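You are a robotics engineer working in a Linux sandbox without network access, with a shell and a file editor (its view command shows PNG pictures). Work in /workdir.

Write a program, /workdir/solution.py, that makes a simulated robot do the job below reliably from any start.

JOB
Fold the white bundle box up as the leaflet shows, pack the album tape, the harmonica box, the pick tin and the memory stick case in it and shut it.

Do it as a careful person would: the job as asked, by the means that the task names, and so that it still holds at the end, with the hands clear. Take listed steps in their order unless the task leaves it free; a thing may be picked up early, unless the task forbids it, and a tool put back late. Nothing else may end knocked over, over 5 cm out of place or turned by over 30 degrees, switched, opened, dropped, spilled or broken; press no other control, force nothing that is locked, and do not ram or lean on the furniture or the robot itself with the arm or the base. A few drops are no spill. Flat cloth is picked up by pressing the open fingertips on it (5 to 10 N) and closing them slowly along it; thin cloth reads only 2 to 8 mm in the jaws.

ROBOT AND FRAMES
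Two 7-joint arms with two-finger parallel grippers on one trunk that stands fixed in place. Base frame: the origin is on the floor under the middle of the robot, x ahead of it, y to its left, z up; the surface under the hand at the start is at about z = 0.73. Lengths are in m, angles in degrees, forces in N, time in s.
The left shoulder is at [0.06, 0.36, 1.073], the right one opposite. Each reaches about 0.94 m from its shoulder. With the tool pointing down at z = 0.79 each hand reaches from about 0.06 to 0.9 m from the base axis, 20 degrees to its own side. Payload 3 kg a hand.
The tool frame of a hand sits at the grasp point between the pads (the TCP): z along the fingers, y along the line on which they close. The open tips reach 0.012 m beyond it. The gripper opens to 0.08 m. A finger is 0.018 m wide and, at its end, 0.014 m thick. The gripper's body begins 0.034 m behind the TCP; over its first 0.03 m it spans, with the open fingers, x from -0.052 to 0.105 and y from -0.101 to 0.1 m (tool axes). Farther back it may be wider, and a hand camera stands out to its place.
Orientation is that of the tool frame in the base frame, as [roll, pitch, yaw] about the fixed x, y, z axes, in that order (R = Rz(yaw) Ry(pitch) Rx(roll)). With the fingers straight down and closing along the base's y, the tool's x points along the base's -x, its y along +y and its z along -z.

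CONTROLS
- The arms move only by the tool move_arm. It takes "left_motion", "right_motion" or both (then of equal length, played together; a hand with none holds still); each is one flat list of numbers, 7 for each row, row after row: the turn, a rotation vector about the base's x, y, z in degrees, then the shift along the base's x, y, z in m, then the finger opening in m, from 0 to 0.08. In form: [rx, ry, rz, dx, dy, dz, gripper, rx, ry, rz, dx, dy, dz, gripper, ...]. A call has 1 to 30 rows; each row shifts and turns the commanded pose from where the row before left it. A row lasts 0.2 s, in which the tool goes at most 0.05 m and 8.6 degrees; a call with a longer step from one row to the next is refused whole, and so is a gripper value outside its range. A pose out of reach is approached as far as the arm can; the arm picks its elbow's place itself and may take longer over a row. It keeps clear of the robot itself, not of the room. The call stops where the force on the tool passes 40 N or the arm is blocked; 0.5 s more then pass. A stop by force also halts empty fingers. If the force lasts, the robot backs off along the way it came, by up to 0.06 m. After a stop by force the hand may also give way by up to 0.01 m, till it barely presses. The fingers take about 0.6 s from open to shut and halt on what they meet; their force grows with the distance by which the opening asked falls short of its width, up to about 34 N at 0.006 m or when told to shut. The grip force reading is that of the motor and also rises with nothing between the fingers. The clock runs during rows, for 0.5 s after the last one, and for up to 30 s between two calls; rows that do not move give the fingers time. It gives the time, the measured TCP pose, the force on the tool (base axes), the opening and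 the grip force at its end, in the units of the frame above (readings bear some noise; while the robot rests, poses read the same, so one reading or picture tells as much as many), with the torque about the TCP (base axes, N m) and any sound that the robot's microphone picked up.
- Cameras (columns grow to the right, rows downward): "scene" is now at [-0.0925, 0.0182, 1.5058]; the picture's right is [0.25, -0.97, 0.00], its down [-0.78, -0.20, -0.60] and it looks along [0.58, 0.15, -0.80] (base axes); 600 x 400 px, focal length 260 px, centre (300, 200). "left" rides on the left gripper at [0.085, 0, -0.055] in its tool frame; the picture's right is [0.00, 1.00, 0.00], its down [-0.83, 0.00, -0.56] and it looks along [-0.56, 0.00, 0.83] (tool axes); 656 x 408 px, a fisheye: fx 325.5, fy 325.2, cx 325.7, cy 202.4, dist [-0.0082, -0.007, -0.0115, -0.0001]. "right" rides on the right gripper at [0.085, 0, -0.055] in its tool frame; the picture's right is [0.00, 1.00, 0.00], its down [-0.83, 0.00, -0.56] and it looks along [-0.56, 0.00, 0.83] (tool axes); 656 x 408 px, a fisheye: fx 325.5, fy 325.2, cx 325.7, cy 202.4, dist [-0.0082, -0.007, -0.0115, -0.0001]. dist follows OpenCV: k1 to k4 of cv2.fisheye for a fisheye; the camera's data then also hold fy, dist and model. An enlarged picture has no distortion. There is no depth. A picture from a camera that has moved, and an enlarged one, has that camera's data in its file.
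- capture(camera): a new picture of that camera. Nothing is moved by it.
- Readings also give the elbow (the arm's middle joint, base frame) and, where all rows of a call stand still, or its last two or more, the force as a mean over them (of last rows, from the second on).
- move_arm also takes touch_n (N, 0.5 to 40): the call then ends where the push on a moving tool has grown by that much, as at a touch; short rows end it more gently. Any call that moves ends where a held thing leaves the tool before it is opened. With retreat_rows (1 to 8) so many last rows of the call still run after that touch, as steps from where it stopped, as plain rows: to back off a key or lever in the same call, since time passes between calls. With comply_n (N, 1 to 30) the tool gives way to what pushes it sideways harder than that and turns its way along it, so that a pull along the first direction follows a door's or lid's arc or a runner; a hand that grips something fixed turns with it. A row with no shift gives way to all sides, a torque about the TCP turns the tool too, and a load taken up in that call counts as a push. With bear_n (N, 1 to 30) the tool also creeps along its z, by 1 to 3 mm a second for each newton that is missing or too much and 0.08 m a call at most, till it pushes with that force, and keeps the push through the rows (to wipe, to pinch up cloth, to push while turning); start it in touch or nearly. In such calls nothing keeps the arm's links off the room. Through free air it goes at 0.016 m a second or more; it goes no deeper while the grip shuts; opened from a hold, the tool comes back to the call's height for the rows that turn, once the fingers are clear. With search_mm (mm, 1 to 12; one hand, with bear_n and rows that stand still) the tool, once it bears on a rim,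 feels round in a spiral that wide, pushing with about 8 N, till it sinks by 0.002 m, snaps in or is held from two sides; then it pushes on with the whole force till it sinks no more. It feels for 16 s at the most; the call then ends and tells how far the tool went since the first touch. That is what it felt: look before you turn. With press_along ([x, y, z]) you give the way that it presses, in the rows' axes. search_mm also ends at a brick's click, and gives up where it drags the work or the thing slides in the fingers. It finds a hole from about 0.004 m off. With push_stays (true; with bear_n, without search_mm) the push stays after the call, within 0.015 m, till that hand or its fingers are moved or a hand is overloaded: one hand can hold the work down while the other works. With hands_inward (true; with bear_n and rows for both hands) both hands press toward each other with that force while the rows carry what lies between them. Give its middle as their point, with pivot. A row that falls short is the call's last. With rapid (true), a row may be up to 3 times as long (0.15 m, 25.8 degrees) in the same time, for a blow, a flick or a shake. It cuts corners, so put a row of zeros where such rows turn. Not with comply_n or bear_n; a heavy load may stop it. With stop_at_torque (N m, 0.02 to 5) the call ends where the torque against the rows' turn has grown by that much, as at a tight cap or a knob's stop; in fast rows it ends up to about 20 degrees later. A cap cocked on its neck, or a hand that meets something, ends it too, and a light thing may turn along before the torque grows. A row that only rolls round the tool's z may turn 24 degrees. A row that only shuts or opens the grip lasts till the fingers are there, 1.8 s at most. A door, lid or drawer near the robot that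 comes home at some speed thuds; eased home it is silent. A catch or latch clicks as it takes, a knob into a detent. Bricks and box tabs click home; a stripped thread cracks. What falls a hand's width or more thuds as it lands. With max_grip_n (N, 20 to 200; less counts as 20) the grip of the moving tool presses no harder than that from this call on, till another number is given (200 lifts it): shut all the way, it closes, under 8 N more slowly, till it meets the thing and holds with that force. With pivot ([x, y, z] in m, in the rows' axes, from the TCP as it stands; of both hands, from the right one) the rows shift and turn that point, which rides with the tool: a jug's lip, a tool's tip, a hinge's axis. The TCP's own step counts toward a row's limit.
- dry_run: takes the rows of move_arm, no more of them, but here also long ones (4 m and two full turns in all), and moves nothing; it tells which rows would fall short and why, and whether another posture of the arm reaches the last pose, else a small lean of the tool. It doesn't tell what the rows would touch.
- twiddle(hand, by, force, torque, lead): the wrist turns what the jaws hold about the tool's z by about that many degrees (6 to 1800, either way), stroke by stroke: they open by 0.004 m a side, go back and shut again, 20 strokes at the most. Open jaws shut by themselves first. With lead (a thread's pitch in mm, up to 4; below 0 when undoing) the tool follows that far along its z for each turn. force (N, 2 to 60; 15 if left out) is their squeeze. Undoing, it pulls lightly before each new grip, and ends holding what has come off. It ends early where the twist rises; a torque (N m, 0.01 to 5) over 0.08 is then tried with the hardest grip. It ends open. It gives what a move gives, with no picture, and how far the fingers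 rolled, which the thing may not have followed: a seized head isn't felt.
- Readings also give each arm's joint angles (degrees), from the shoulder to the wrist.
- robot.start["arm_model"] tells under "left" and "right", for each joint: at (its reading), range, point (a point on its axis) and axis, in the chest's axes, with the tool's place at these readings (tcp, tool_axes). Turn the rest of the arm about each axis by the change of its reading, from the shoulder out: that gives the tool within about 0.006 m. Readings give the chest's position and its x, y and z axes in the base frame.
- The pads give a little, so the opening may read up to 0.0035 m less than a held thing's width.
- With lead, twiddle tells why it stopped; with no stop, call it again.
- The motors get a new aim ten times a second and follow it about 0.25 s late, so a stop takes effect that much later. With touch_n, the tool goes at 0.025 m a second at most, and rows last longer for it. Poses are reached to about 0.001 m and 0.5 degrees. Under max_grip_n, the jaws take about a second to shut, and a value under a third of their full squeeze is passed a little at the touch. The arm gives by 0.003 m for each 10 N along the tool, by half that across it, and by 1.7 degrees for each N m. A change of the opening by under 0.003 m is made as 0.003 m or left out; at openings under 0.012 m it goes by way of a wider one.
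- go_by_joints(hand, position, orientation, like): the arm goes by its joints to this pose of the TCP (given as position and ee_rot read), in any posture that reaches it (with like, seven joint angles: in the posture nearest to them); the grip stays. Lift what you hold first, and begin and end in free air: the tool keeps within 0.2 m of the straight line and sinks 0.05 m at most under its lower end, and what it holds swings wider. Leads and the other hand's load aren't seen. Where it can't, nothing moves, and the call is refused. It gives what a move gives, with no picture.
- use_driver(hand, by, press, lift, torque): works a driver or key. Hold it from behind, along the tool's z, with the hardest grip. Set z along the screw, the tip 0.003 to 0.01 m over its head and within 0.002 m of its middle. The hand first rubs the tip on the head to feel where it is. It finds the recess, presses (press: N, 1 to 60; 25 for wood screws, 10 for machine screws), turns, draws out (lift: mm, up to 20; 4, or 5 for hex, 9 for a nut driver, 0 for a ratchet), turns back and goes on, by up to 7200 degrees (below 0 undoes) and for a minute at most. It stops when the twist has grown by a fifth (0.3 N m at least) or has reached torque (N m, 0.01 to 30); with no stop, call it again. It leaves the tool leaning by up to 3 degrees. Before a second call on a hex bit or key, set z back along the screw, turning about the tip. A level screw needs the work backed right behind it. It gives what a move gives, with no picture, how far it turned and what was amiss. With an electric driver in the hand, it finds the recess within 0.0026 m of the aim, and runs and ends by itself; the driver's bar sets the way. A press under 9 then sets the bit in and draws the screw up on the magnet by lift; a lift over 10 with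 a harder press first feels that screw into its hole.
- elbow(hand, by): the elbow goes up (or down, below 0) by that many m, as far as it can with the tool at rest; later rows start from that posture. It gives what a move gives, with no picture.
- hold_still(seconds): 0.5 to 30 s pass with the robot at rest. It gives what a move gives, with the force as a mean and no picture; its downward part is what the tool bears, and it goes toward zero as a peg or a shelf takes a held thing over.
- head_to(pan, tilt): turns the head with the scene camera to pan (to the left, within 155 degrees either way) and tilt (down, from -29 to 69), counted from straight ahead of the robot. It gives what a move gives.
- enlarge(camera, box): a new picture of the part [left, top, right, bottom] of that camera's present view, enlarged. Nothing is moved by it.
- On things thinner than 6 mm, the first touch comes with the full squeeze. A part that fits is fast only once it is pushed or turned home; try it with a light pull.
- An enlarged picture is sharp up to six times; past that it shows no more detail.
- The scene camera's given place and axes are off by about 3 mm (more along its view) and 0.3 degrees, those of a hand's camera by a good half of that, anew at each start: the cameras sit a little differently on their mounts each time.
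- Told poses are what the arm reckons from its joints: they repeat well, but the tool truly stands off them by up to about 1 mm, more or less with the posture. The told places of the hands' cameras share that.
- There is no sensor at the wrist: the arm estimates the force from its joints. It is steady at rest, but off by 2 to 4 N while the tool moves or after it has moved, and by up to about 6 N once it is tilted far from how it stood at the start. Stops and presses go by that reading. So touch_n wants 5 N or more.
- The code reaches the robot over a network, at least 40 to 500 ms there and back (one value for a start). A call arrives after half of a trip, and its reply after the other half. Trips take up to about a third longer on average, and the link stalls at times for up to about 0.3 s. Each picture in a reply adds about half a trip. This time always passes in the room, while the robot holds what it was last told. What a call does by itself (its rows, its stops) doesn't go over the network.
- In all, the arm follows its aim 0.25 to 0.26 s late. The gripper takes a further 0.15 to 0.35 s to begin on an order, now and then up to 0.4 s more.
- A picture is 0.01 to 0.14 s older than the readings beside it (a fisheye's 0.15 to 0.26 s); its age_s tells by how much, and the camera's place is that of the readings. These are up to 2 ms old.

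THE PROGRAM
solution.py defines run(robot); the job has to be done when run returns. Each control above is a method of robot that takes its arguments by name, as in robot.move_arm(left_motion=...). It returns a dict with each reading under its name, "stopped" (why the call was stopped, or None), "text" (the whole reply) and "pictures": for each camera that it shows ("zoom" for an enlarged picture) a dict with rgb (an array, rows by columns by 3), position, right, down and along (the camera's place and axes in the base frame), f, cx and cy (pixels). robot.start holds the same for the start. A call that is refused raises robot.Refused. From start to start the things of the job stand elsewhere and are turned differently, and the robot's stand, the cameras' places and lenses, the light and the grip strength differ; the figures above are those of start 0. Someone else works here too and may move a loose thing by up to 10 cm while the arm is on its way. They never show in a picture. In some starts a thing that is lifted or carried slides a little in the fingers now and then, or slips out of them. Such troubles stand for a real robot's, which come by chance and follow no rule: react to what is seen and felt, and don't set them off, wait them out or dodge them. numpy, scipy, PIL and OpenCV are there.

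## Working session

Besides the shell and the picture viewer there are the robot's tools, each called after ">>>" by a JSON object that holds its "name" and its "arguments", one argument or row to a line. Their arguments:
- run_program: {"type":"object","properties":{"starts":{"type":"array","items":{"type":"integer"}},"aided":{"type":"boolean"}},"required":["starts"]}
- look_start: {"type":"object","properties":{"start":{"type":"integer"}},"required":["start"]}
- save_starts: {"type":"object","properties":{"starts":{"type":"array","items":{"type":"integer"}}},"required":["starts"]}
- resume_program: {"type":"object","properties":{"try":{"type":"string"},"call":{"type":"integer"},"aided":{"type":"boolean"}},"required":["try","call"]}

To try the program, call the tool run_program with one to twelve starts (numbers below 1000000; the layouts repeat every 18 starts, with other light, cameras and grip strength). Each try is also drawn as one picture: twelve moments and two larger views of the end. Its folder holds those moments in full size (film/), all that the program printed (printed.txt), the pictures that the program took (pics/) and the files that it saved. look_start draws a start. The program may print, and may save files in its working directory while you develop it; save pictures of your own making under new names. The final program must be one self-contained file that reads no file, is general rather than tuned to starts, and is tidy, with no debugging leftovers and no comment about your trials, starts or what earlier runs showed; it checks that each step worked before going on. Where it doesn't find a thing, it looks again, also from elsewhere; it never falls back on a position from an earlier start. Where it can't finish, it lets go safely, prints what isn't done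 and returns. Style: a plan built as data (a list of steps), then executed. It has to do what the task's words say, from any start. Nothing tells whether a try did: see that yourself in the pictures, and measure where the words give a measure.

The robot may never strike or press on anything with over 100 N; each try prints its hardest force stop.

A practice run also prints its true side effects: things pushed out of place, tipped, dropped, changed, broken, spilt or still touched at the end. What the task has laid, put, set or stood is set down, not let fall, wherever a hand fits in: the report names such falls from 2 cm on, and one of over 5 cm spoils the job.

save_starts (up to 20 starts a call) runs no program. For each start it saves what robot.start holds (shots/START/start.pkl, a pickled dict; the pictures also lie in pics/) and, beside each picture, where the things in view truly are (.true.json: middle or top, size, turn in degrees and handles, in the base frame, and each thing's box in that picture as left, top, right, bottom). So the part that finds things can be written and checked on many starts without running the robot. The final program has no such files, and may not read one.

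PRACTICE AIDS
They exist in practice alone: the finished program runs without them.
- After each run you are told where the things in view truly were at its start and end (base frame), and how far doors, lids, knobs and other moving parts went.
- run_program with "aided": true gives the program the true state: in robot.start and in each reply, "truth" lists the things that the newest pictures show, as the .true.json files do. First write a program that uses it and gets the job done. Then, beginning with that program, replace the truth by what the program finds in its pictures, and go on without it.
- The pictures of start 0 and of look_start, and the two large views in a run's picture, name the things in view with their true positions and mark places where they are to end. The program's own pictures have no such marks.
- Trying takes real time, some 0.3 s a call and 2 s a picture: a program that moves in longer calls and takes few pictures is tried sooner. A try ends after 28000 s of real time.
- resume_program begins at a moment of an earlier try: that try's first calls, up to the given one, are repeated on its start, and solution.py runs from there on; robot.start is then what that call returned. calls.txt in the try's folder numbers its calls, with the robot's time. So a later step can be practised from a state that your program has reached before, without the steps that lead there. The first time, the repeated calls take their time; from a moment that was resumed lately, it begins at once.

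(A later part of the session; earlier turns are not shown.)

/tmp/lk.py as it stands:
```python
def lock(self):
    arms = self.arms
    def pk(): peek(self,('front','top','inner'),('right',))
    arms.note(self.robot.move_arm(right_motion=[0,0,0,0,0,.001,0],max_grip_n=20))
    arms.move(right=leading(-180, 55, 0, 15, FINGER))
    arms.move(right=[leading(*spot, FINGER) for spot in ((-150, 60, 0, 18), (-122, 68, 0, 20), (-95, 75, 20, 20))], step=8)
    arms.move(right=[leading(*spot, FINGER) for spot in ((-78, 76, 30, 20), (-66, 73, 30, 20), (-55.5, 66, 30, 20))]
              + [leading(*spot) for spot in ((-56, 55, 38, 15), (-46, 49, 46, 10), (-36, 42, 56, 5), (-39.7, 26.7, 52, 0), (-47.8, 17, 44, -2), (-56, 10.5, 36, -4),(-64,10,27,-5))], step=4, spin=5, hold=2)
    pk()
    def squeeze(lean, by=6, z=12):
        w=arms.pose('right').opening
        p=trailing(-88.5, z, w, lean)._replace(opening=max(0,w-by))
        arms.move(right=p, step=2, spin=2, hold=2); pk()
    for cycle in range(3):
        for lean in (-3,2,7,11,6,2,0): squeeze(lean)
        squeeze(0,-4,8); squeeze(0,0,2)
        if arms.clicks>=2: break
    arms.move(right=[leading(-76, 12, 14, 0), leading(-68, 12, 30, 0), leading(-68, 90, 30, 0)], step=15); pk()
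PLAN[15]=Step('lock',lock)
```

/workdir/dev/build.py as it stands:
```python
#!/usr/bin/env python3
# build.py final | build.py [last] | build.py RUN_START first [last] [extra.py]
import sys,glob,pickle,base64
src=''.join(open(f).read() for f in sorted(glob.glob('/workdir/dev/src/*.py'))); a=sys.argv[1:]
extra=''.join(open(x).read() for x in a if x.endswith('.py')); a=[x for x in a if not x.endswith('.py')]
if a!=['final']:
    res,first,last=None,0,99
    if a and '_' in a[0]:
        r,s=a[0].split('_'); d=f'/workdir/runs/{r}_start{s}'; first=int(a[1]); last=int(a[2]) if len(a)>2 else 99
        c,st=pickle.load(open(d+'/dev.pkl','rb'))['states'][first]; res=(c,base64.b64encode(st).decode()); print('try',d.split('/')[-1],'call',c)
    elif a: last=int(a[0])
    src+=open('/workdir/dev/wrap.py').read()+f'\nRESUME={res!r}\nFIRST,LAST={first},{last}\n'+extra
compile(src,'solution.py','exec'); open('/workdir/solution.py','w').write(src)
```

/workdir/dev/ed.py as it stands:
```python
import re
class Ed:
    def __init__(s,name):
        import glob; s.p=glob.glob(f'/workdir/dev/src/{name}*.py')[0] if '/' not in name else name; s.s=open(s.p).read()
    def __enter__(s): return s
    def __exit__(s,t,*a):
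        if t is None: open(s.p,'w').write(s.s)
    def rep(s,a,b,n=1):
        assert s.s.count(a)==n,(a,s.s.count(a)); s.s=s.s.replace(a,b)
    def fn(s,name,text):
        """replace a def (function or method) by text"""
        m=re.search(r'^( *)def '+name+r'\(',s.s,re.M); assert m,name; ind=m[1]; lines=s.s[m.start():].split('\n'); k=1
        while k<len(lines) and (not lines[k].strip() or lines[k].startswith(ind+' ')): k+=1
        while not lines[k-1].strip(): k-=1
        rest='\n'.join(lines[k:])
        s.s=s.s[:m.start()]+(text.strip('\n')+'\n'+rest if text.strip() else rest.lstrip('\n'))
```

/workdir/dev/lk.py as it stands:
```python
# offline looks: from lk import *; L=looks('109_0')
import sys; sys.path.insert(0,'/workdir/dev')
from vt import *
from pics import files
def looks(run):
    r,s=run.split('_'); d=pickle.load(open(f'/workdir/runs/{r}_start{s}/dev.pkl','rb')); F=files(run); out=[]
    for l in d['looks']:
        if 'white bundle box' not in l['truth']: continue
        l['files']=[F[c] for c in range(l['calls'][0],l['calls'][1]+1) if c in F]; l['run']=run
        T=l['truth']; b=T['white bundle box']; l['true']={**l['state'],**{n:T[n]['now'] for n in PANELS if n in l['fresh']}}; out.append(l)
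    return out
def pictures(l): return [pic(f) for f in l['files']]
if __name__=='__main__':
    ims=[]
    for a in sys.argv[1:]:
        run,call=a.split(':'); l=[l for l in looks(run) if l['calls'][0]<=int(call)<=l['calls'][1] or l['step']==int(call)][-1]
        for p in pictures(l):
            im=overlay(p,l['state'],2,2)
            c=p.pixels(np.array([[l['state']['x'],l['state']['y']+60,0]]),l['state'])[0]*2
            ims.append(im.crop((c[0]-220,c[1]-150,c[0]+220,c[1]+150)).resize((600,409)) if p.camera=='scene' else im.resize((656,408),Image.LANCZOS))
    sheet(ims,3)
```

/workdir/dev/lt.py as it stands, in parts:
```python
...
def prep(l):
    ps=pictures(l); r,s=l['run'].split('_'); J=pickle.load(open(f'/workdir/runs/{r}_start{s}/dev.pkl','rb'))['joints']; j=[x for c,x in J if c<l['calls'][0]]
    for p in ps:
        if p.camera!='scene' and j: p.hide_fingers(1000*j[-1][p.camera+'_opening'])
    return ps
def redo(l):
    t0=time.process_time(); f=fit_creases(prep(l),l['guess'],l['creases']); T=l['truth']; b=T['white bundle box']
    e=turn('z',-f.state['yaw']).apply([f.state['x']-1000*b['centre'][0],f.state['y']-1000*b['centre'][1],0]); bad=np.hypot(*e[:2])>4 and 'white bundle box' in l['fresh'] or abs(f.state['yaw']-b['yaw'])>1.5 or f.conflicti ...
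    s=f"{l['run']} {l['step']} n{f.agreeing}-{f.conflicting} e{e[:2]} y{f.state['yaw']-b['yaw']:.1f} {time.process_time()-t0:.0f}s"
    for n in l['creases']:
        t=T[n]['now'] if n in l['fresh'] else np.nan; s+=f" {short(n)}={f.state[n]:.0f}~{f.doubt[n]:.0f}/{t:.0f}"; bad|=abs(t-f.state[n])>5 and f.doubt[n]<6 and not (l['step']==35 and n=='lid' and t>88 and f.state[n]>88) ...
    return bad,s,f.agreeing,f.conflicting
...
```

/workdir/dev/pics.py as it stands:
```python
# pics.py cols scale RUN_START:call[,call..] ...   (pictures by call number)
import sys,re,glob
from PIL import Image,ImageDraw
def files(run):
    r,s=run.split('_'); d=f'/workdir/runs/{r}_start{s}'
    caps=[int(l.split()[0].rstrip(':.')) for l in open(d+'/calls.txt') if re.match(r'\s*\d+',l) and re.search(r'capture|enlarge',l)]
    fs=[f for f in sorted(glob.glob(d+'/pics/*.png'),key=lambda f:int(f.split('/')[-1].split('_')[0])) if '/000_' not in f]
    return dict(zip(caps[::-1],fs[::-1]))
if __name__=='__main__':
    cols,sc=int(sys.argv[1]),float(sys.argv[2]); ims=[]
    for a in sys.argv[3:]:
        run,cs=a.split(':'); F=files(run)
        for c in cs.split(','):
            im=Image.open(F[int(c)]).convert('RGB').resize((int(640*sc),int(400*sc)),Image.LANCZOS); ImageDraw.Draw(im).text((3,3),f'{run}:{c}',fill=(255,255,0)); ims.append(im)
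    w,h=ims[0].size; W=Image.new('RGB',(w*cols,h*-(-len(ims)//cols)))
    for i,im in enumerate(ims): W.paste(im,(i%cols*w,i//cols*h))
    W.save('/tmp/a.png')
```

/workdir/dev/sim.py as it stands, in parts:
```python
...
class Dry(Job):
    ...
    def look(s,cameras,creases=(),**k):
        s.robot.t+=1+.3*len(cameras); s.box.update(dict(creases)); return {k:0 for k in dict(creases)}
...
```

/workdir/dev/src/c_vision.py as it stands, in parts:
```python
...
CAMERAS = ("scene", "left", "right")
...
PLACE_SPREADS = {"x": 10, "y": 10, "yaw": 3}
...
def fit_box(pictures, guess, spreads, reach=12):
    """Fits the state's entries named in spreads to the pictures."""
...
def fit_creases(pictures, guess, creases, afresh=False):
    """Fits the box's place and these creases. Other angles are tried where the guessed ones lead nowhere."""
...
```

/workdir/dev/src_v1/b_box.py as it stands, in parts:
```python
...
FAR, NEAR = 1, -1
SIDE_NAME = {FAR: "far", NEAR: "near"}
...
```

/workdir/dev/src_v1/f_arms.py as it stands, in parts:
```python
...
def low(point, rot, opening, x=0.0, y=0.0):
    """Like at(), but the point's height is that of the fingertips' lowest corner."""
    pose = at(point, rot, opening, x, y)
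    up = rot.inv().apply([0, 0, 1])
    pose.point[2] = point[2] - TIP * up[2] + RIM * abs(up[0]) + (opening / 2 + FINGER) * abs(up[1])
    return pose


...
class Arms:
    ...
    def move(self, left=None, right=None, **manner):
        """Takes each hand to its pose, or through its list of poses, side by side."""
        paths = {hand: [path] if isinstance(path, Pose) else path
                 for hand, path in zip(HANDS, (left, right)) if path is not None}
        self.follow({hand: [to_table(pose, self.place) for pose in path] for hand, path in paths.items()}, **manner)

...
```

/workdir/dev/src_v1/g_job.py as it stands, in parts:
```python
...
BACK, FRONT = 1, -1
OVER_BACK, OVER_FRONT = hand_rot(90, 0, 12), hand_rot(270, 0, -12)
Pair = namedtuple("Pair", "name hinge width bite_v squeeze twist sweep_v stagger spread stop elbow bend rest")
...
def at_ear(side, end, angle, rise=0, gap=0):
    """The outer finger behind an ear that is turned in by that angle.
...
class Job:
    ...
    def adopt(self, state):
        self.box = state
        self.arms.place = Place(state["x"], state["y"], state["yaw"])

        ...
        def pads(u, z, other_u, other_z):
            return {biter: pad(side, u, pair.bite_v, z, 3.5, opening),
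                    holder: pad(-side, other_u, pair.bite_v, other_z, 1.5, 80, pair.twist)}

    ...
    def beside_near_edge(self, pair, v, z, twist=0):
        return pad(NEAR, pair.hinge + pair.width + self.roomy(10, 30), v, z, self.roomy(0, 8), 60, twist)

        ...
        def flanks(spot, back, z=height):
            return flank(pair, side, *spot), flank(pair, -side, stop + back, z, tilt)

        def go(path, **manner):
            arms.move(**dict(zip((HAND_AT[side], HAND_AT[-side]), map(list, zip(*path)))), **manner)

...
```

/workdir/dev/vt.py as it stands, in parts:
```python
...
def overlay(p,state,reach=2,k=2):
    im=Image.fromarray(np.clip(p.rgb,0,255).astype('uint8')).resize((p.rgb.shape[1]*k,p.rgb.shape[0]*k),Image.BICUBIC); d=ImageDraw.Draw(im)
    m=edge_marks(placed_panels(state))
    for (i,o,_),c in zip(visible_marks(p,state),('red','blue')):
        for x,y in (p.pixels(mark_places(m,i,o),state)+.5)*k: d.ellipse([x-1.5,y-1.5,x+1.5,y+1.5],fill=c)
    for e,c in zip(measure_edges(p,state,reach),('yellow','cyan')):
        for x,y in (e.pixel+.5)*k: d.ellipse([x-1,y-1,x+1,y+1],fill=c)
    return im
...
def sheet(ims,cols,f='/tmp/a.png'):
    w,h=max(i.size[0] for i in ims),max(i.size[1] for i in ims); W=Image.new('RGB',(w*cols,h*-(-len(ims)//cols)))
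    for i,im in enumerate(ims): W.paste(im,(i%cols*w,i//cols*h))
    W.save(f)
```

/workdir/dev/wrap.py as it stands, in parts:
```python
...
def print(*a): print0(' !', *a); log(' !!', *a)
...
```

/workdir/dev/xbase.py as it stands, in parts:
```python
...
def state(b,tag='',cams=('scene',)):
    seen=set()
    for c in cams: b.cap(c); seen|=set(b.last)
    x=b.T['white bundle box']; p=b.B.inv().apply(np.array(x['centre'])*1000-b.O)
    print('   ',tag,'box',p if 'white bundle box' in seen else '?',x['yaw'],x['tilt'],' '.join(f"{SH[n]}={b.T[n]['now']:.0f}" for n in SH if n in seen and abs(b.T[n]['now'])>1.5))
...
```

View /tmp/a.png

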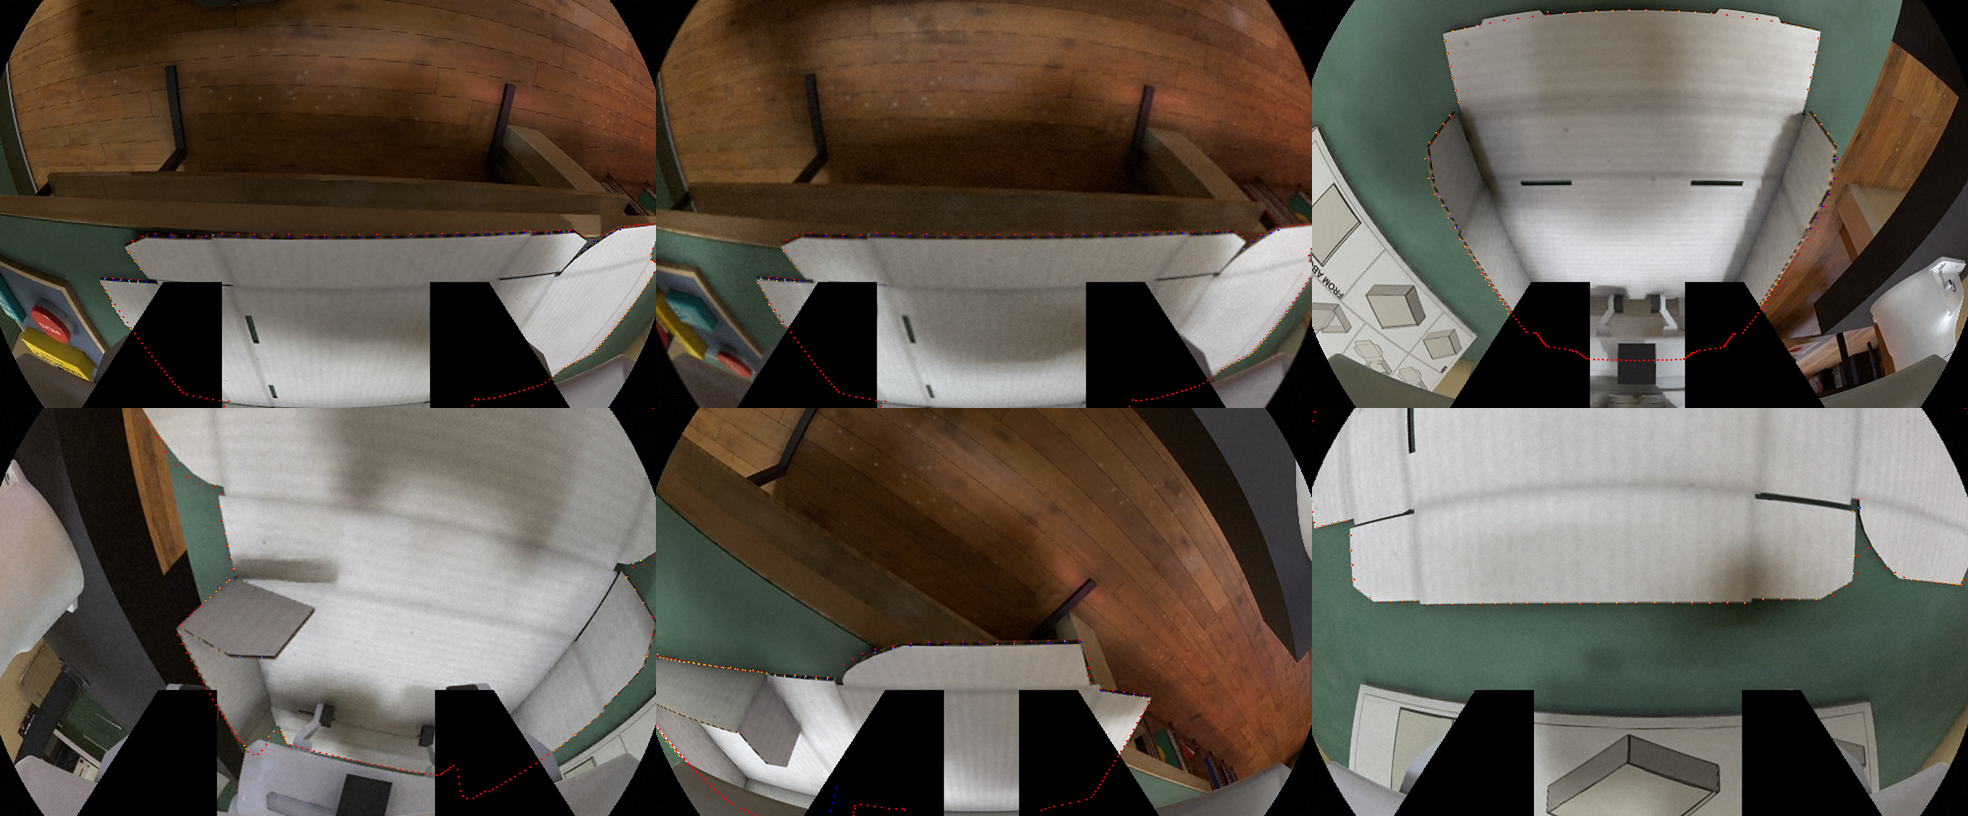

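```bash
cd /workdir/dev; export OMP_NUM_THREADS=1; cat > ft3.py <<'E'
from lk import *
from lt import prep,short,redo
steps=[int(x) for x in sys.argv[1].split(',')]
for a in sys.argv[2:]:
    print(' | '.join(' '.join(redo(l)[1].split()[1:3]+[w for w in redo(l)[1].split() if '=' in w]) for l in looks(a) if l['step'] in steps),a)
E
sed -i 's/\(.\) .\.join(redo(l)\[1\].split()\[1:3\]+\[w for w in redo(l)\[1\].split() if .=. in w\]) for l in looks(a) if l\[.step.\] in steps/XX/' ft3.py; cat > ft3.py <<'E'
from lk import *
from lt import prep,short,redo
steps=[int(x) for x in sys.argv[1].split(',')]
for a in sys.argv[2:]:
    R=[redo(l)[1].split() for l in looks(a) if l['step'] in steps]
    print(a,' | '.join(' '.join(r[1:3]+[w for w in r if '=' in w]) for r in R))
E
python3 ft3.py 5,12,22 115_27 115_32 116_28 116_48 115_29 116_41 116_38 115_40; sed -n 1,60p sim.py
```

```text
115_27 5 n120-0 ns=12~2/13 | 12 n109-0 fs=87~1/90 ns=91~1/90 | 22 n93-0 nw=13~1/12
115_32 5 n96-0 ns=11~3/12 | 12 n73-4 fs=90~1/91 ns=68~4/90 | 22 n92-0 nw=10~2/10
116_28 5 n119-0 ns=14~3/13 | 12 n130-0 fs=89~1/90 ns=89~1/89 | 22 n89-1 nw=9~1/9
116_48 5 n111-0 ns=5~2/13 | 12 n94-0 fs=89~1/90 ns=89~1/89 | 22 n74-1 nw=9~1/10
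115_29 5 n153-0 ns=1~2/0 | 5 n138-0 ns=13~2/13 | 12 n162-0 fs=90~1/90 ns=89~1/90 | 22 n113-0 nw=12~1/11
116_41 5 n139-0 ns=10~3/12 | 12 n133-0 fs=89~1/90 ns=89~1/89 | 22 n94-0 nw=8~4/10
116_38 5 n174-1 ns=14~2/12 | 12 n188-1 fs=91~1/91 ns=65~3/89 | 22 n113-0 nw=10~1/10
115_40 5 n103-0 ns=8~2/8 | 12 n106-0 fs=90~1/90 ns=83~2/89 | 22 n99-0 nw=8~3/10
# offline kinematic check of the plan:  sim.py [layouts] [first step] [last step]
import sys,glob,pickle
sys.path.insert(0,'/workdir/dev')
import kin as K
for f in sorted(glob.glob('/workdir/dev/src/*.py')): exec(compile(open(f).read(),f,'exec'))
np.set_printoptions(precision=0,suppress=True,linewidth=200)
LAY=pickle.load(open('/workdir/dev/layouts.pkl','rb'))
PLAN=[st for stage in PLAN for st in stage.steps]
class Refused(Exception): pass
class Fake:
    Refused=Refused
    def __init__(s,i):
        s.start=pickle.load(open(f'/workdir/shots/{i}/start.pkl','rb')); s.t=0; s.i=i
        s.q={h:np.array(s.start[h+'_joint angles']) for h in HANDS}; s.g={h:80. for h in HANDS}
        s.cmd={h:(1000*np.array(s.start[h+'_position']),turn('xyz',s.start[h+'_ee_rot'])) for h in HANDS}
        s.table,_,T=LAY[i]; s.T=T; lf=T.get('box leaflet')
        s.leaf=(np.array(lf['centre'][:2])*1000,lf['yaw']+90) if lf else (np.array([s.table[2]+108,LAY[i][1][1]+50]),0)
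        s.wall=s.table[1] if i!=8 else 770; s.reset(); s.goods=[n for n in('album tape','harmonica box','pick tin','memory stick case')]
    def reset(s): s.w={}
    def rec(s,k,v,info=''):
        if k not in s.w or v<s.w[k][0]: s.w[k]=(v,info)
    def check(s):
        S={h:K.spheres(h,s.q[h],s.g[h]) for h in HANDS}
        A={h:np.vstack([v for k,v in S[h].items() if k not in('base','sh','upper')]) for h in HANDS}
        d=np.linalg.norm(A['left'][:,None,:3]-A['right'][None,:,:3],axis=2)-A['left'][:,None,3]-A['right'][None,:,3]
        if d.min()<s.w.get('gap',(1e9,))[0]: s.rec('gap',d.min(),'/'.join(K.gap(S['left'],S['right'])[1:]) if d.min()<30 else '')
        g=K.gap({k:S['left'][k] for k in('base','sh','upper')},{k:v for k,v in S['right'].items() if k not in('base','sh','upper','fingers')}); s.rec('sh',g[0],g[1]+'/'+g[2]); g=K.gap({'base':S['left']['base']},{k:S['right'][k] for k in('body','cam','l7')}); s.rec('base',g[0],g[2])
        for h in HANDS:
            a=A[h]; l=turn('z',-s.leaf[1]).apply(a[:,:3]-(*s.leaf[0],730))
            z=np.clip(l[:,2],0,265); front=-96.5+z*96.5/265*1.0
            dx=np.maximum(front-l[:,0],0)*cos(20); dy=np.maximum(abs(l[:,1])-210,0); dz=np.maximum(l[:,2]-265,0)
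            s.rec('leaf',(np.sqrt(dx**2+dy**2+dz**2)-a[:,3]).min(),h[0])
            s.rec('wall',*min(((np.hypot(np.maximum(s.wall-v[:,1],0),np.maximum(s.table[0]-25-v[:,0],0))-v[:,3]).min(),k) for k,v in S[h].items()))
            lo,hi=np.array(K.M[h]['range']).T; m=np.minimum(s.q[h]-lo,hi-s.q[h]); s.rec('lim',m.min(),f'{h[0]}{m.argmin()+1}')
            own=K.gap({k:S[h][k] for k in('body','cam','l7','grip','l6','wrist')},{k:S[h][k] for k in('base','sh','upper')}); s.rec('own',own[0],h[0]+own[1]+'/'+own[2])
            for n in s.goods:
                t=s.T[n]; l=abs(turn('z',-t['yaw']).apply(a[:,:3]-1000*np.array(t['centre'])))-500*np.array(t['size'])
                s.rec('goods',(np.linalg.norm(np.maximum(l,0),axis=1)-a[:,3]).min(),n[:5])
    def reply(s):
        r={'stopped':None,'text':'heard: click, click','t':s.t}
        for h in HANDS: r.update({h+'_position':s.cmd[h][0]/1000,h+'_ee_rot':s.cmd[h][1].as_euler('xyz',degrees=True),h+'_opening':max(s.g[h],2.7)/1000,h+'_force':np.array([19.*(1 if h=='left' else -1),0,5]),h+'_joint angles':s.q[h]})
        return r
    def hold_still(s,seconds): s.t+=seconds; return s.reply()
    def move_arm(s,left_motion=None,right_motion=None,**k):
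        R={h:np.reshape(m,(-1,7)) for h,m in zip(HANDS,(left_motion,right_motion)) if m is not None}; n=len(next(iter(R.values()))); assert n<=30; acc=0
        for i in range(n):
            for h in R:
                r=R[h][i]; assert np.linalg.norm(r[:3])<=8.6 and np.linalg.norm(r[3:6])<=.05
                s.cmd[h]=(s.cmd[h][0]+r[3:6]*1000,Rotation.from_rotvec(r[:3],degrees=True)*s.cmd[h][1]); s.g[h]=r[6]*1000+8*(h=='right' and abs(r[6]*1000+8-getattr(s,'width',-99))<.1)
                acc+=np.linalg.norm(r[3:6])*1000+3*np.linalg.norm(r[:3])
            if acc>20 or i==n-1:
                acc=0
                for h in R:
                    s.q[h],e=K.ik(h,s.cmd[h][0],s.cmd[h][1].as_matrix(),s.q[h],it=12); s.rec('reach',-e,h[0])
                s.check()
        s.t+=.2*n+.9; return s.reply()
    def go_by_joints(s,hand,position,orientation,like):
        p,R=1000*np.array(position),turn('xyz',orientation); q,e=K.ik(hand,p,R.as_matrix(),like)
        if e>1: s.rec('refused',-e,hand[0]); raise Refused()
        q0=s.q[hand]; n=int(abs(q-q0).max()/10)+1
```

```bash
cd /workdir/dev; export OMP_NUM_THREADS=1; cat > lk3.py <<'E'
from lk import *
from lt import prep
ims=[]
for a in sys.argv[1:]:
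    run,step,cam,x0=a.split(':'); l=[l for l in looks(run) if l['step']==int(step)][0]; ps=prep(l); f=fit_creases(ps,l['guess'],l['creases'])
    for p in ps:
        if p.camera[0] in cam:
            for st in (l['true'],f.state): ims.append(overlay(p,st,3,3).crop((3*int(x0),0,3*int(x0)+500,900)))
sheet(ims,4)
E
python3 lk3.py 116_38:12:r:440 116_48:5:r:260
```

```text
(no output)
```

View /tmp/a.png

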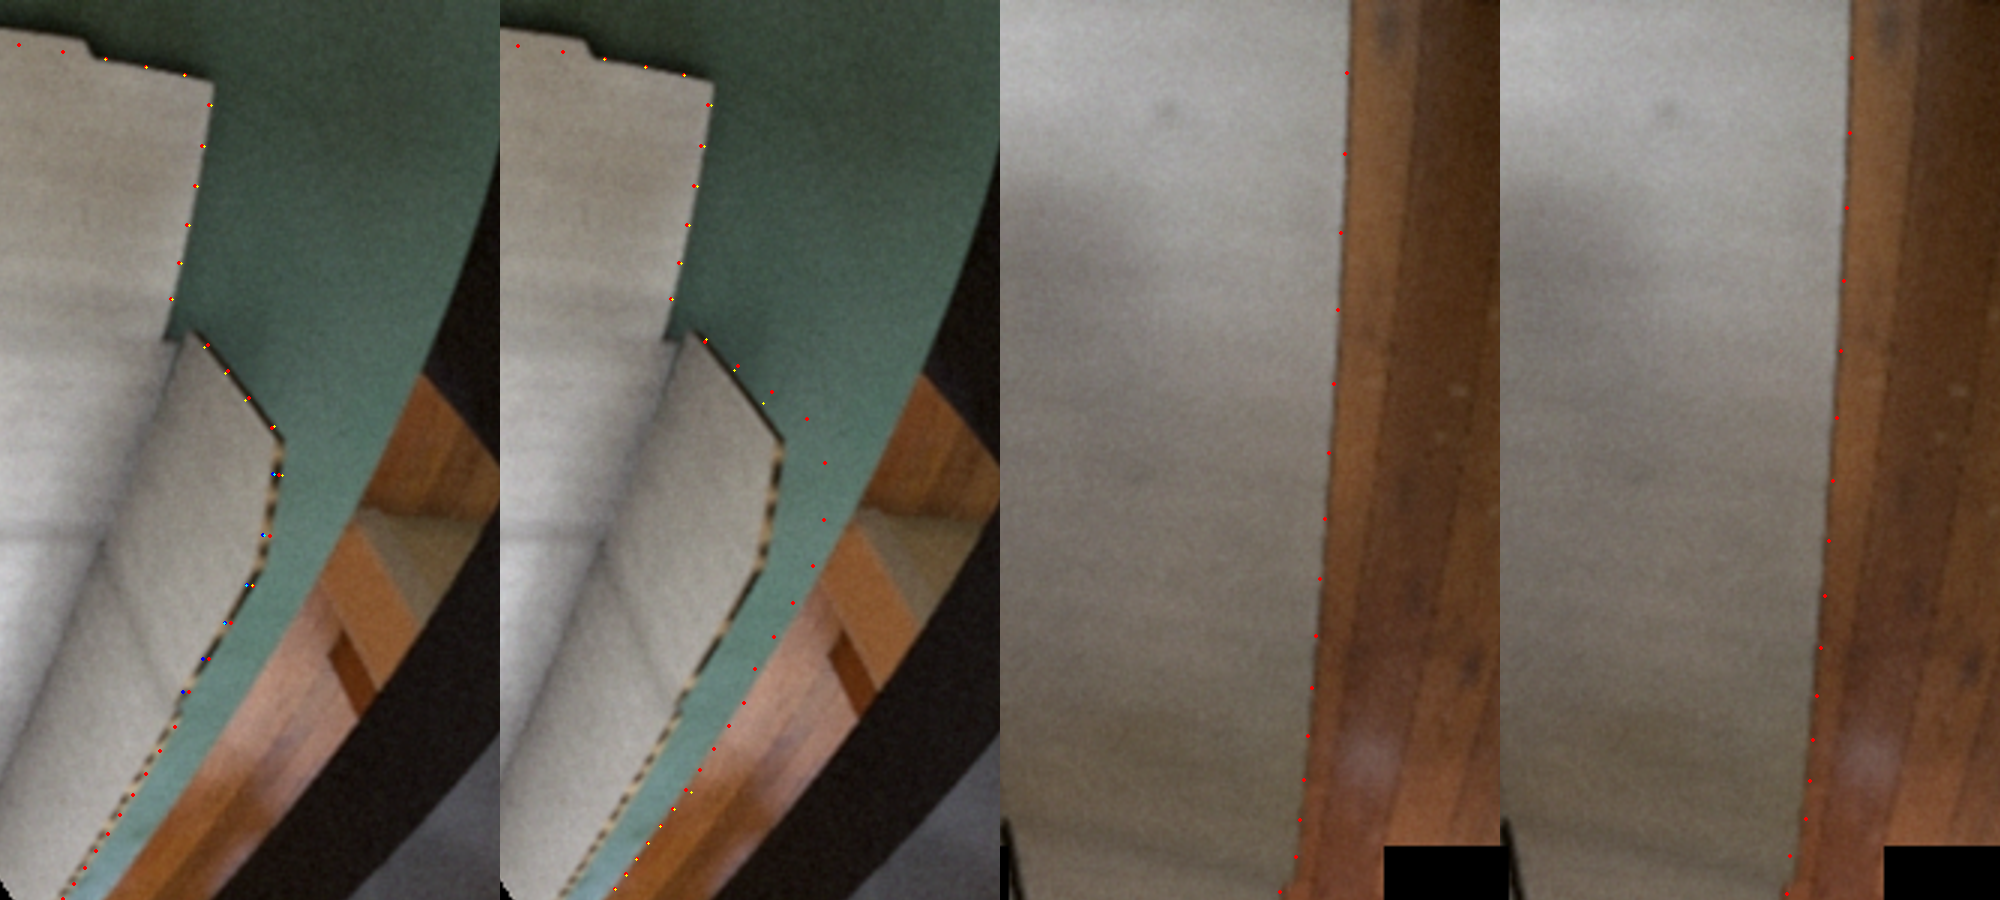

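```bash
cd /workdir/dev; export OMP_NUM_THREADS=1; cp src_v1/c_vision.py src/c_vision.py; python3 - <<'E'
from ed import Ed
with Ed('c_') as e:
    e.fn('fit_creases','''
def fit_creases(pictures, guess, creases, afresh=False):
    """Fits the box's place and these creases. Other angles are tried where the guessed ones lead nowhere."""
    spreads = {**PLACE_SPREADS, **dict.fromkeys(creases, 15)}
    fit = fit_box(pictures, guess, spreads)
    for name in [*creases] * (2 if afresh else 1):
        if afresh or fit.doubt[name] > 3 or fit.conflicting > 12 or abs(fit.state[name] - guess[name]) > 15:
            for angle in range(0, 101, 20):
                other = fit_box(pictures, {**fit.state, name: angle}, spreads)
                if other.merit > fit.merit + 10 and other.doubt[name] < 2.5:
                    fit = other
    return fit
''')
with Ed('g_') as e:
    e.rep('''"name hinge width bite_v squeeze twist sweep_v stagger spread stop elbow bend rest")
SIDES = Pair("side", 106.5, 51.0, 50, 20, -20, 0, 28, 76, (103.5, 3), 32, 140, 82)
WINGS = Pair("wing", 102.0, 42.5, 210, 18, -25, 228,''','''"name hinge width bite_v view_v squeeze twist sweep_v stagger spread stop elbow bend rest")
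SIDES = Pair("side", 106.5, 51.0, 50, -125, 20, -20, 0, 28, 76, (103.5, 3), 32, 140, 82)
WINGS = Pair("wing", 102.0, 42.5, 210, 175, 18, -25, 228,''')
    e.rep('''        """Measures the box's place and these creases, starting from the angles given for them."""
''','''        """Measures the box's place and these creases, starting from the angles given for them.

        A crease that the pictures do not show keeps its former angle.
        """
''')
    e.rep('''        self.adopt(fit.state)
        if not afresh''','''        self.adopt({**fit.state, **{name: self.box.get(name, 0) for name in creases if fit.doubt[name] > 5}})
        if not afresh''')
    e.rep('''        arms.move(**pads(edge + 13, 4, edge + 13, 4), step=10)
        arms.move(**pads(edge + 11, -2, edge + 11, -1), step=3)
''','''        arms.move(**pads(edge + 11, 5, edge + 11, 5), step=10)
        arms.move(**pads(edge + 3.5, 1.5, edge + 3.5, 1.5), step=3)
        arms.move(**pads(edge + 3, -2, edge + 3, -1), step=2, hold=1)
''')
    e.rep('other_u - 5, -8)','other_u - 5, -6.5)',2)
    e.rep('''        name = f"{SIDE_NAME[side]} {pair.name}"
        self.look(CAMERAS, {name: 9})
''','''        if side == NEAR:
            arms.move(right=self.beside_near_edge(pair, pair.view_v, 50))
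        self.look(CAMERAS, {f"{SIDE_NAME[side]} {pair.name}": 9})
''')
    e.rep('''            flanks((edge - 12, 70), clear, 60)], step=12)
''','''            flanks((edge - 12, 70), clear, 60)], step=12)
        go([flanks((pair.hinge - 5, 100), clear, 60)])
''')
    e.rep('''at_ear(side, end, 80, 13, 6), at_ear(side, end, 80, 60, 12)]}, step=25)''','''at_ear(side, end, 80, 13, 6), at_ear(side, end, 80, 60, 12),
                                 at_ear(side, end, 80, 95, -20)]}, step=25)''')
    e.rep('low((0, -130, 110), OVER_FRONT, 36)','low((-30, -130, 110), OVER_FRONT, 36)')
    e.rep('''        self.look(["right", "scene"], {"front": 31, "top": 3, "inner": 14})''','''        self.look(["right", "scene"], {"front": 31, "inner": 17})''')
    e.rep('''        self.look(CAMERAS, {"front": 90, "top": 88, "inner": 92})''','''        self.box.update(top=88, inner=92)
        self.look(CAMERAS, {"front": 90})''')
E
sed -n 60,100p sim.py; cp -r src /tmp/src_new; (time python3 sim.py 4,7,2,8,10) 2>&1 | cut -c1-260 | tail -50
```

```text
        q0=s.q[hand]; n=int(abs(q-q0).max()/10)+1
        for k in range(n): s.q[hand]=q0+(q-q0)*(k+1)/n; s.check()
        s.cmd[hand]=(p,R); s.t+=1+n*.25; return s.reply()
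near_end=lambda p,s,g,*a: g.length/2
class Dry(Job):
    def picture(s,*c): pass
    def pictures(s,*c): pass
    def look(s,cameras,creases=(),**k):
        s.robot.t+=1+.3*len(cameras); s.box.update(dict(creases)); return {k:0 for k in dict(creases)}
    def find_blank(s):
        t,b,_=LAY[s.robot.i]; s.adopt(dict(zip(('x','y','yaw'),b))); s.stations=stations(Table(t[0],t[2],t[3])); T=s.robot.T; s.white=dict(right=0)
        for g in GOODS: t=T[g.name]; s.goods[g]=Found(1000*t['centre'][0],1000*t['centre'][1],t['yaw']+90*(g is CASE),9,*g.faces[0])
    def see_good(s,g,*a,**k):
        s.robot.width=g.faces[0][0]; s.robot.t+=1.2
        if g.name in s.robot.goods: s.robot.goods.remove(g.name)
        elif g is TAPE and s.goods[g].floor==CARD: s.goods[g]=s.goods[g]._replace(width=69,height=17)
        return True
    def calibrate(s): s.reach_edges(SIDES)
time.sleep=lambda t: 0
LIM={'base':44,'sh':36,'gap':20,'leaf':8,'wall':15,'lim':5,'own':10,'goods':8,'reach':-1,'refused':0}
def sim(i,verbose=False,last=99):
    r=Fake(i); j=Dry(r); out=[]
    for k,st in enumerate(PLAN[:last+1]):
        r.reset(); getattr(j,st.action.__name__)(*st.arguments)
        bad=' '.join(f'{n}={v:.0f}{info}' for n,(v,info) in r.w.items() if v<LIM[n] and (k,n)!=(17,'gap'))
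        if verbose: print(k,st.what[:24].ljust(24),round(r.t),r.q['left'],round(K.swivel('left',r.q['left'])),r.q['right'],round(K.swivel('right',r.q['right'])),bad)
        elif bad: out.append(f'{k}:{bad}')
    return f'L{i} '+str(np.array(list(j.stations.values()))[:,:2].ravel())+' '+' | '.join(out)
if __name__=='__main__':
    ls=[int(x) for x in sys.argv[1].split(',')] if sys.argv[1]!='all' else range(18)
    if len(ls)==1: print(sim(ls[0],True))
    else:
        from multiprocessing import Pool
        for l in Pool(2).imap(sim,ls): print(l)
L4 [413. 280. 496. 184. 497. 165.] 5:gap=19wrist/l7 | 11:gap=18wrist/l7 | 12:gap=-1wrist/l7 | 14:gap=18wrist/l7 | 15:gap=3wrist/body | 16:gap=-18fore/l7 | 24:gap=18wrist/l7 base=42cam | 27:wall=7l7 | 28:wall=12l7
L7 [421. 252. 504. 158. 505. 137.] 11:gap=15wrist/l7 | 12:gap=-4wrist/l7 | 14:gap=17wrist/l7 | 15:gap=2wrist/body | 16:gap=-23fore/l7 | 33:leaf=7r
L2 [486.  84. 556.   2. 510. -31.] 16:gap=10box/body
L8 [518. 304. 588. 225. 510. 189.] 4:gap=19fore/l7 | 5:gap=14fore/l7 | 16:gap=10box/body
L10 [550. 248. 620. 169. 529. 133.] 4:gap=19fore/l7 | 5:gap=17fore/l7 | 16:gap=10box/body

real	0m13.816s
user	0m23.793s
sys	0m0.102s
```

```bash
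cd /workdir/dev; export OMP_NUM_THREADS=1; sed "s#/workdir/dev/src/#/workdir/dev/src_v1/#" sim.py > /tmp/sim1.py; python3 /tmp/sim1.py 4,7,1 | cut -c1-260; python3 sim.py all | cut -c1-260; python3 build.py 25
```

```text
L4 [413. 280. 496. 184. 497. 165.] 5:gap=19wrist/l7 | 16:gap=10box/body | 24:gap=18wrist/l7 base=42cam | 27:wall=7l7 | 28:wall=12l7
L7 [421. 252. 504. 158. 505. 137.] 16:gap=10box/body | 33:leaf=7r
L1 [438. 200. 510. 110. 510.  85.] 16:gap=10box/body
L0 [522. 256. 592. 177. 510. 141.] 16:gap=10box/body
L1 [438. 200. 510. 110. 510.  85.] 16:gap=10box/body
L2 [486.  84. 556.   2. 510. -31.] 16:gap=10box/body
L3 [450. 176. 520.  91. 510.  61.] 16:gap=10box/body
L4 [413. 280. 496. 184. 497. 165.] 5:gap=19wrist/l7 | 11:gap=18wrist/l7 | 12:gap=-1wrist/l7 | 14:gap=18wrist/l7 | 15:gap=3wrist/body | 16:gap=-18fore/l7 | 24:gap=18wrist/l7 base=42cam | 27:wall=7l7 | 28:wall=12l7
L5 [470. 116. 540.  33. 510.   1.] 11:wall=9elbow | 16:gap=10box/body
L6 [482. 196. 552. 114. 510.  81.] 16:gap=10box/body
L7 [421. 252. 504. 158. 505. 137.] 11:gap=15wrist/l7 | 12:gap=-4wrist/l7 | 14:gap=17wrist/l7 | 15:gap=2wrist/body | 16:gap=-23fore/l7 | 33:leaf=7r
L8 [518. 304. 588. 225. 510. 189.] 4:gap=19fore/l7 | 5:gap=14fore/l7 | 16:gap=10box/body
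L9 [514. 248. 584. 168. 510. 133.] 16:gap=10box/body
L10 [550. 248. 620. 169. 529. 133.] 4:gap=19fore/l7 | 5:gap=17fore/l7 | 16:gap=10box/body
L11 [522. 160. 592.  81. 510.  45.] 16:gap=10box/body
L12 [526. 256. 596. 177. 529. 141.] 16:gap=10box/body
L13 [462. 116. 532.  32. 510.   1.] 16:gap=10box/body
L14 [498. 140. 568.  59. 510.  25.] 16:gap=10box/body
L15 [462. 264. 532. 180. 510. 149.] 16:gap=10box/body
L16 [482. 148. 552.  66. 510.  33.] 16:gap=10box/body
L17 [538. 220. 608. 141. 529. 105.] 16:gap=10box/body
```

```bash
cd /workdir/dev; export OMP_NUM_THREADS=1; python3 - <<'E'
from ed import Ed
with Ed('g_') as e:
    e.rep('''at_ear(side, end, 80, 13, 6), at_ear(side, end, 80, 60, 12),
                                 at_ear(side, end, 80, 95, -20)]}, step=25)
''','''at_ear(side, end, 80, 13, 6), at_ear(side, end, 80, 60, 12)]}, step=25)
        if (side, end) != (NEAR, BACK):
            self.arms.move(**{hand: at_ear(side, end, 80, 95, -20)})
''')
E
python3 sim.py 4,7,5,1,13 | cut -c1-260; python3 build.py 25
```

```text
L4 [413. 280. 496. 184. 497. 165.] 5:gap=19wrist/l7 | 16:gap=10box/body | 24:gap=18wrist/l7 base=42cam | 27:wall=7l7 | 28:wall=12l7
L7 [421. 252. 504. 158. 505. 137.] 16:gap=10box/body | 33:leaf=7r
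L5 [470. 116. 540.  33. 510.   1.] 11:wall=11elbow | 16:gap=10box/body
L1 [438. 200. 510. 110. 510.  85.] 16:gap=10box/body
L13 [462. 116. 532.  32. 510.   1.] 16:gap=10box/body
```

```bash
cd /workdir/dev; export OMP_NUM_THREADS=1; python3 - <<'E'
from ed import Ed
with Ed('g_') as e:
    e.rep('''at_ear(side, end, 80, 13, 6), at_ear(side, end, 80, 60, 12)]}, step=25)
        if (side, end) != (NEAR, BACK):
            self.arms.move(**{hand: at_ear(side, end, 80, 95, -20)})
''','''at_ear(side, end, 80, 13, 6), at_ear(side, end, 80, 55, 12),
                                 at_ear(side, end, 80, rise, -15)]}, step=25)
''')
    e.rep('''hand, top = ("left", 168) if end == BACK else ("right", 164)''','''hand, top, rise = ("left", 168, 62) if end == BACK else ("right", 164, 95)''')
    e.rep('''[at_ear(side, end, 0, rise, 17) for rise in (60, 0)]''','''[at_ear(side, end, 0, 60, 17), at_ear(side, end, 0, 0, 17)]''')
E
python3 sim.py 4,7,5,1,13,2 | cut -c1-260; python3 build.py 25
```

```text
L4 [413. 280. 496. 184. 497. 165.] 5:gap=19wrist/l7 | 16:gap=10box/body | 24:gap=18wrist/l7 base=42cam | 27:wall=7l7 | 28:wall=12l7
L7 [421. 252. 504. 158. 505. 137.] 16:gap=10box/body | 33:leaf=7r
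L5 [470. 116. 540.  33. 510.   1.] 11:wall=11elbow | 16:gap=10box/body
L1 [438. 200. 510. 110. 510.  85.] 16:gap=10box/body
L13 [462. 116. 532.  32. 510.   1.] 16:gap=10box/body
L2 [486.  84. 556.   2. 510. -31.] 16:gap=10box/body
```

```bash
cd /workdir/dev; export OMP_NUM_THREADS=1; sed -i "s/'wall':15/'wall':30/" /tmp/sim1.py; python3 /tmp/sim1.py 5,2 | cut -c1-260; sed "s/'wall':15/'wall':30/" sim.py > /tmp/sim2.py; python3 /tmp/sim2.py 5,2 | cut -c1-260
```

```text
L5 [470. 116. 540.  33. 510.   1.] 10:wall=19elbow | 11:wall=11elbow | 16:gap=10box/body | 22:wall=23elbow
L2 [486.  84. 556.   2. 510. -31.] 16:gap=10box/body
L5 [470. 116. 540.  33. 510.   1.] 10:wall=19elbow | 11:wall=11elbow | 16:gap=10box/body | 22:wall=23elbow
L2 [486.  84. 556.   2. 510. -31.] 16:gap=10box/body
```

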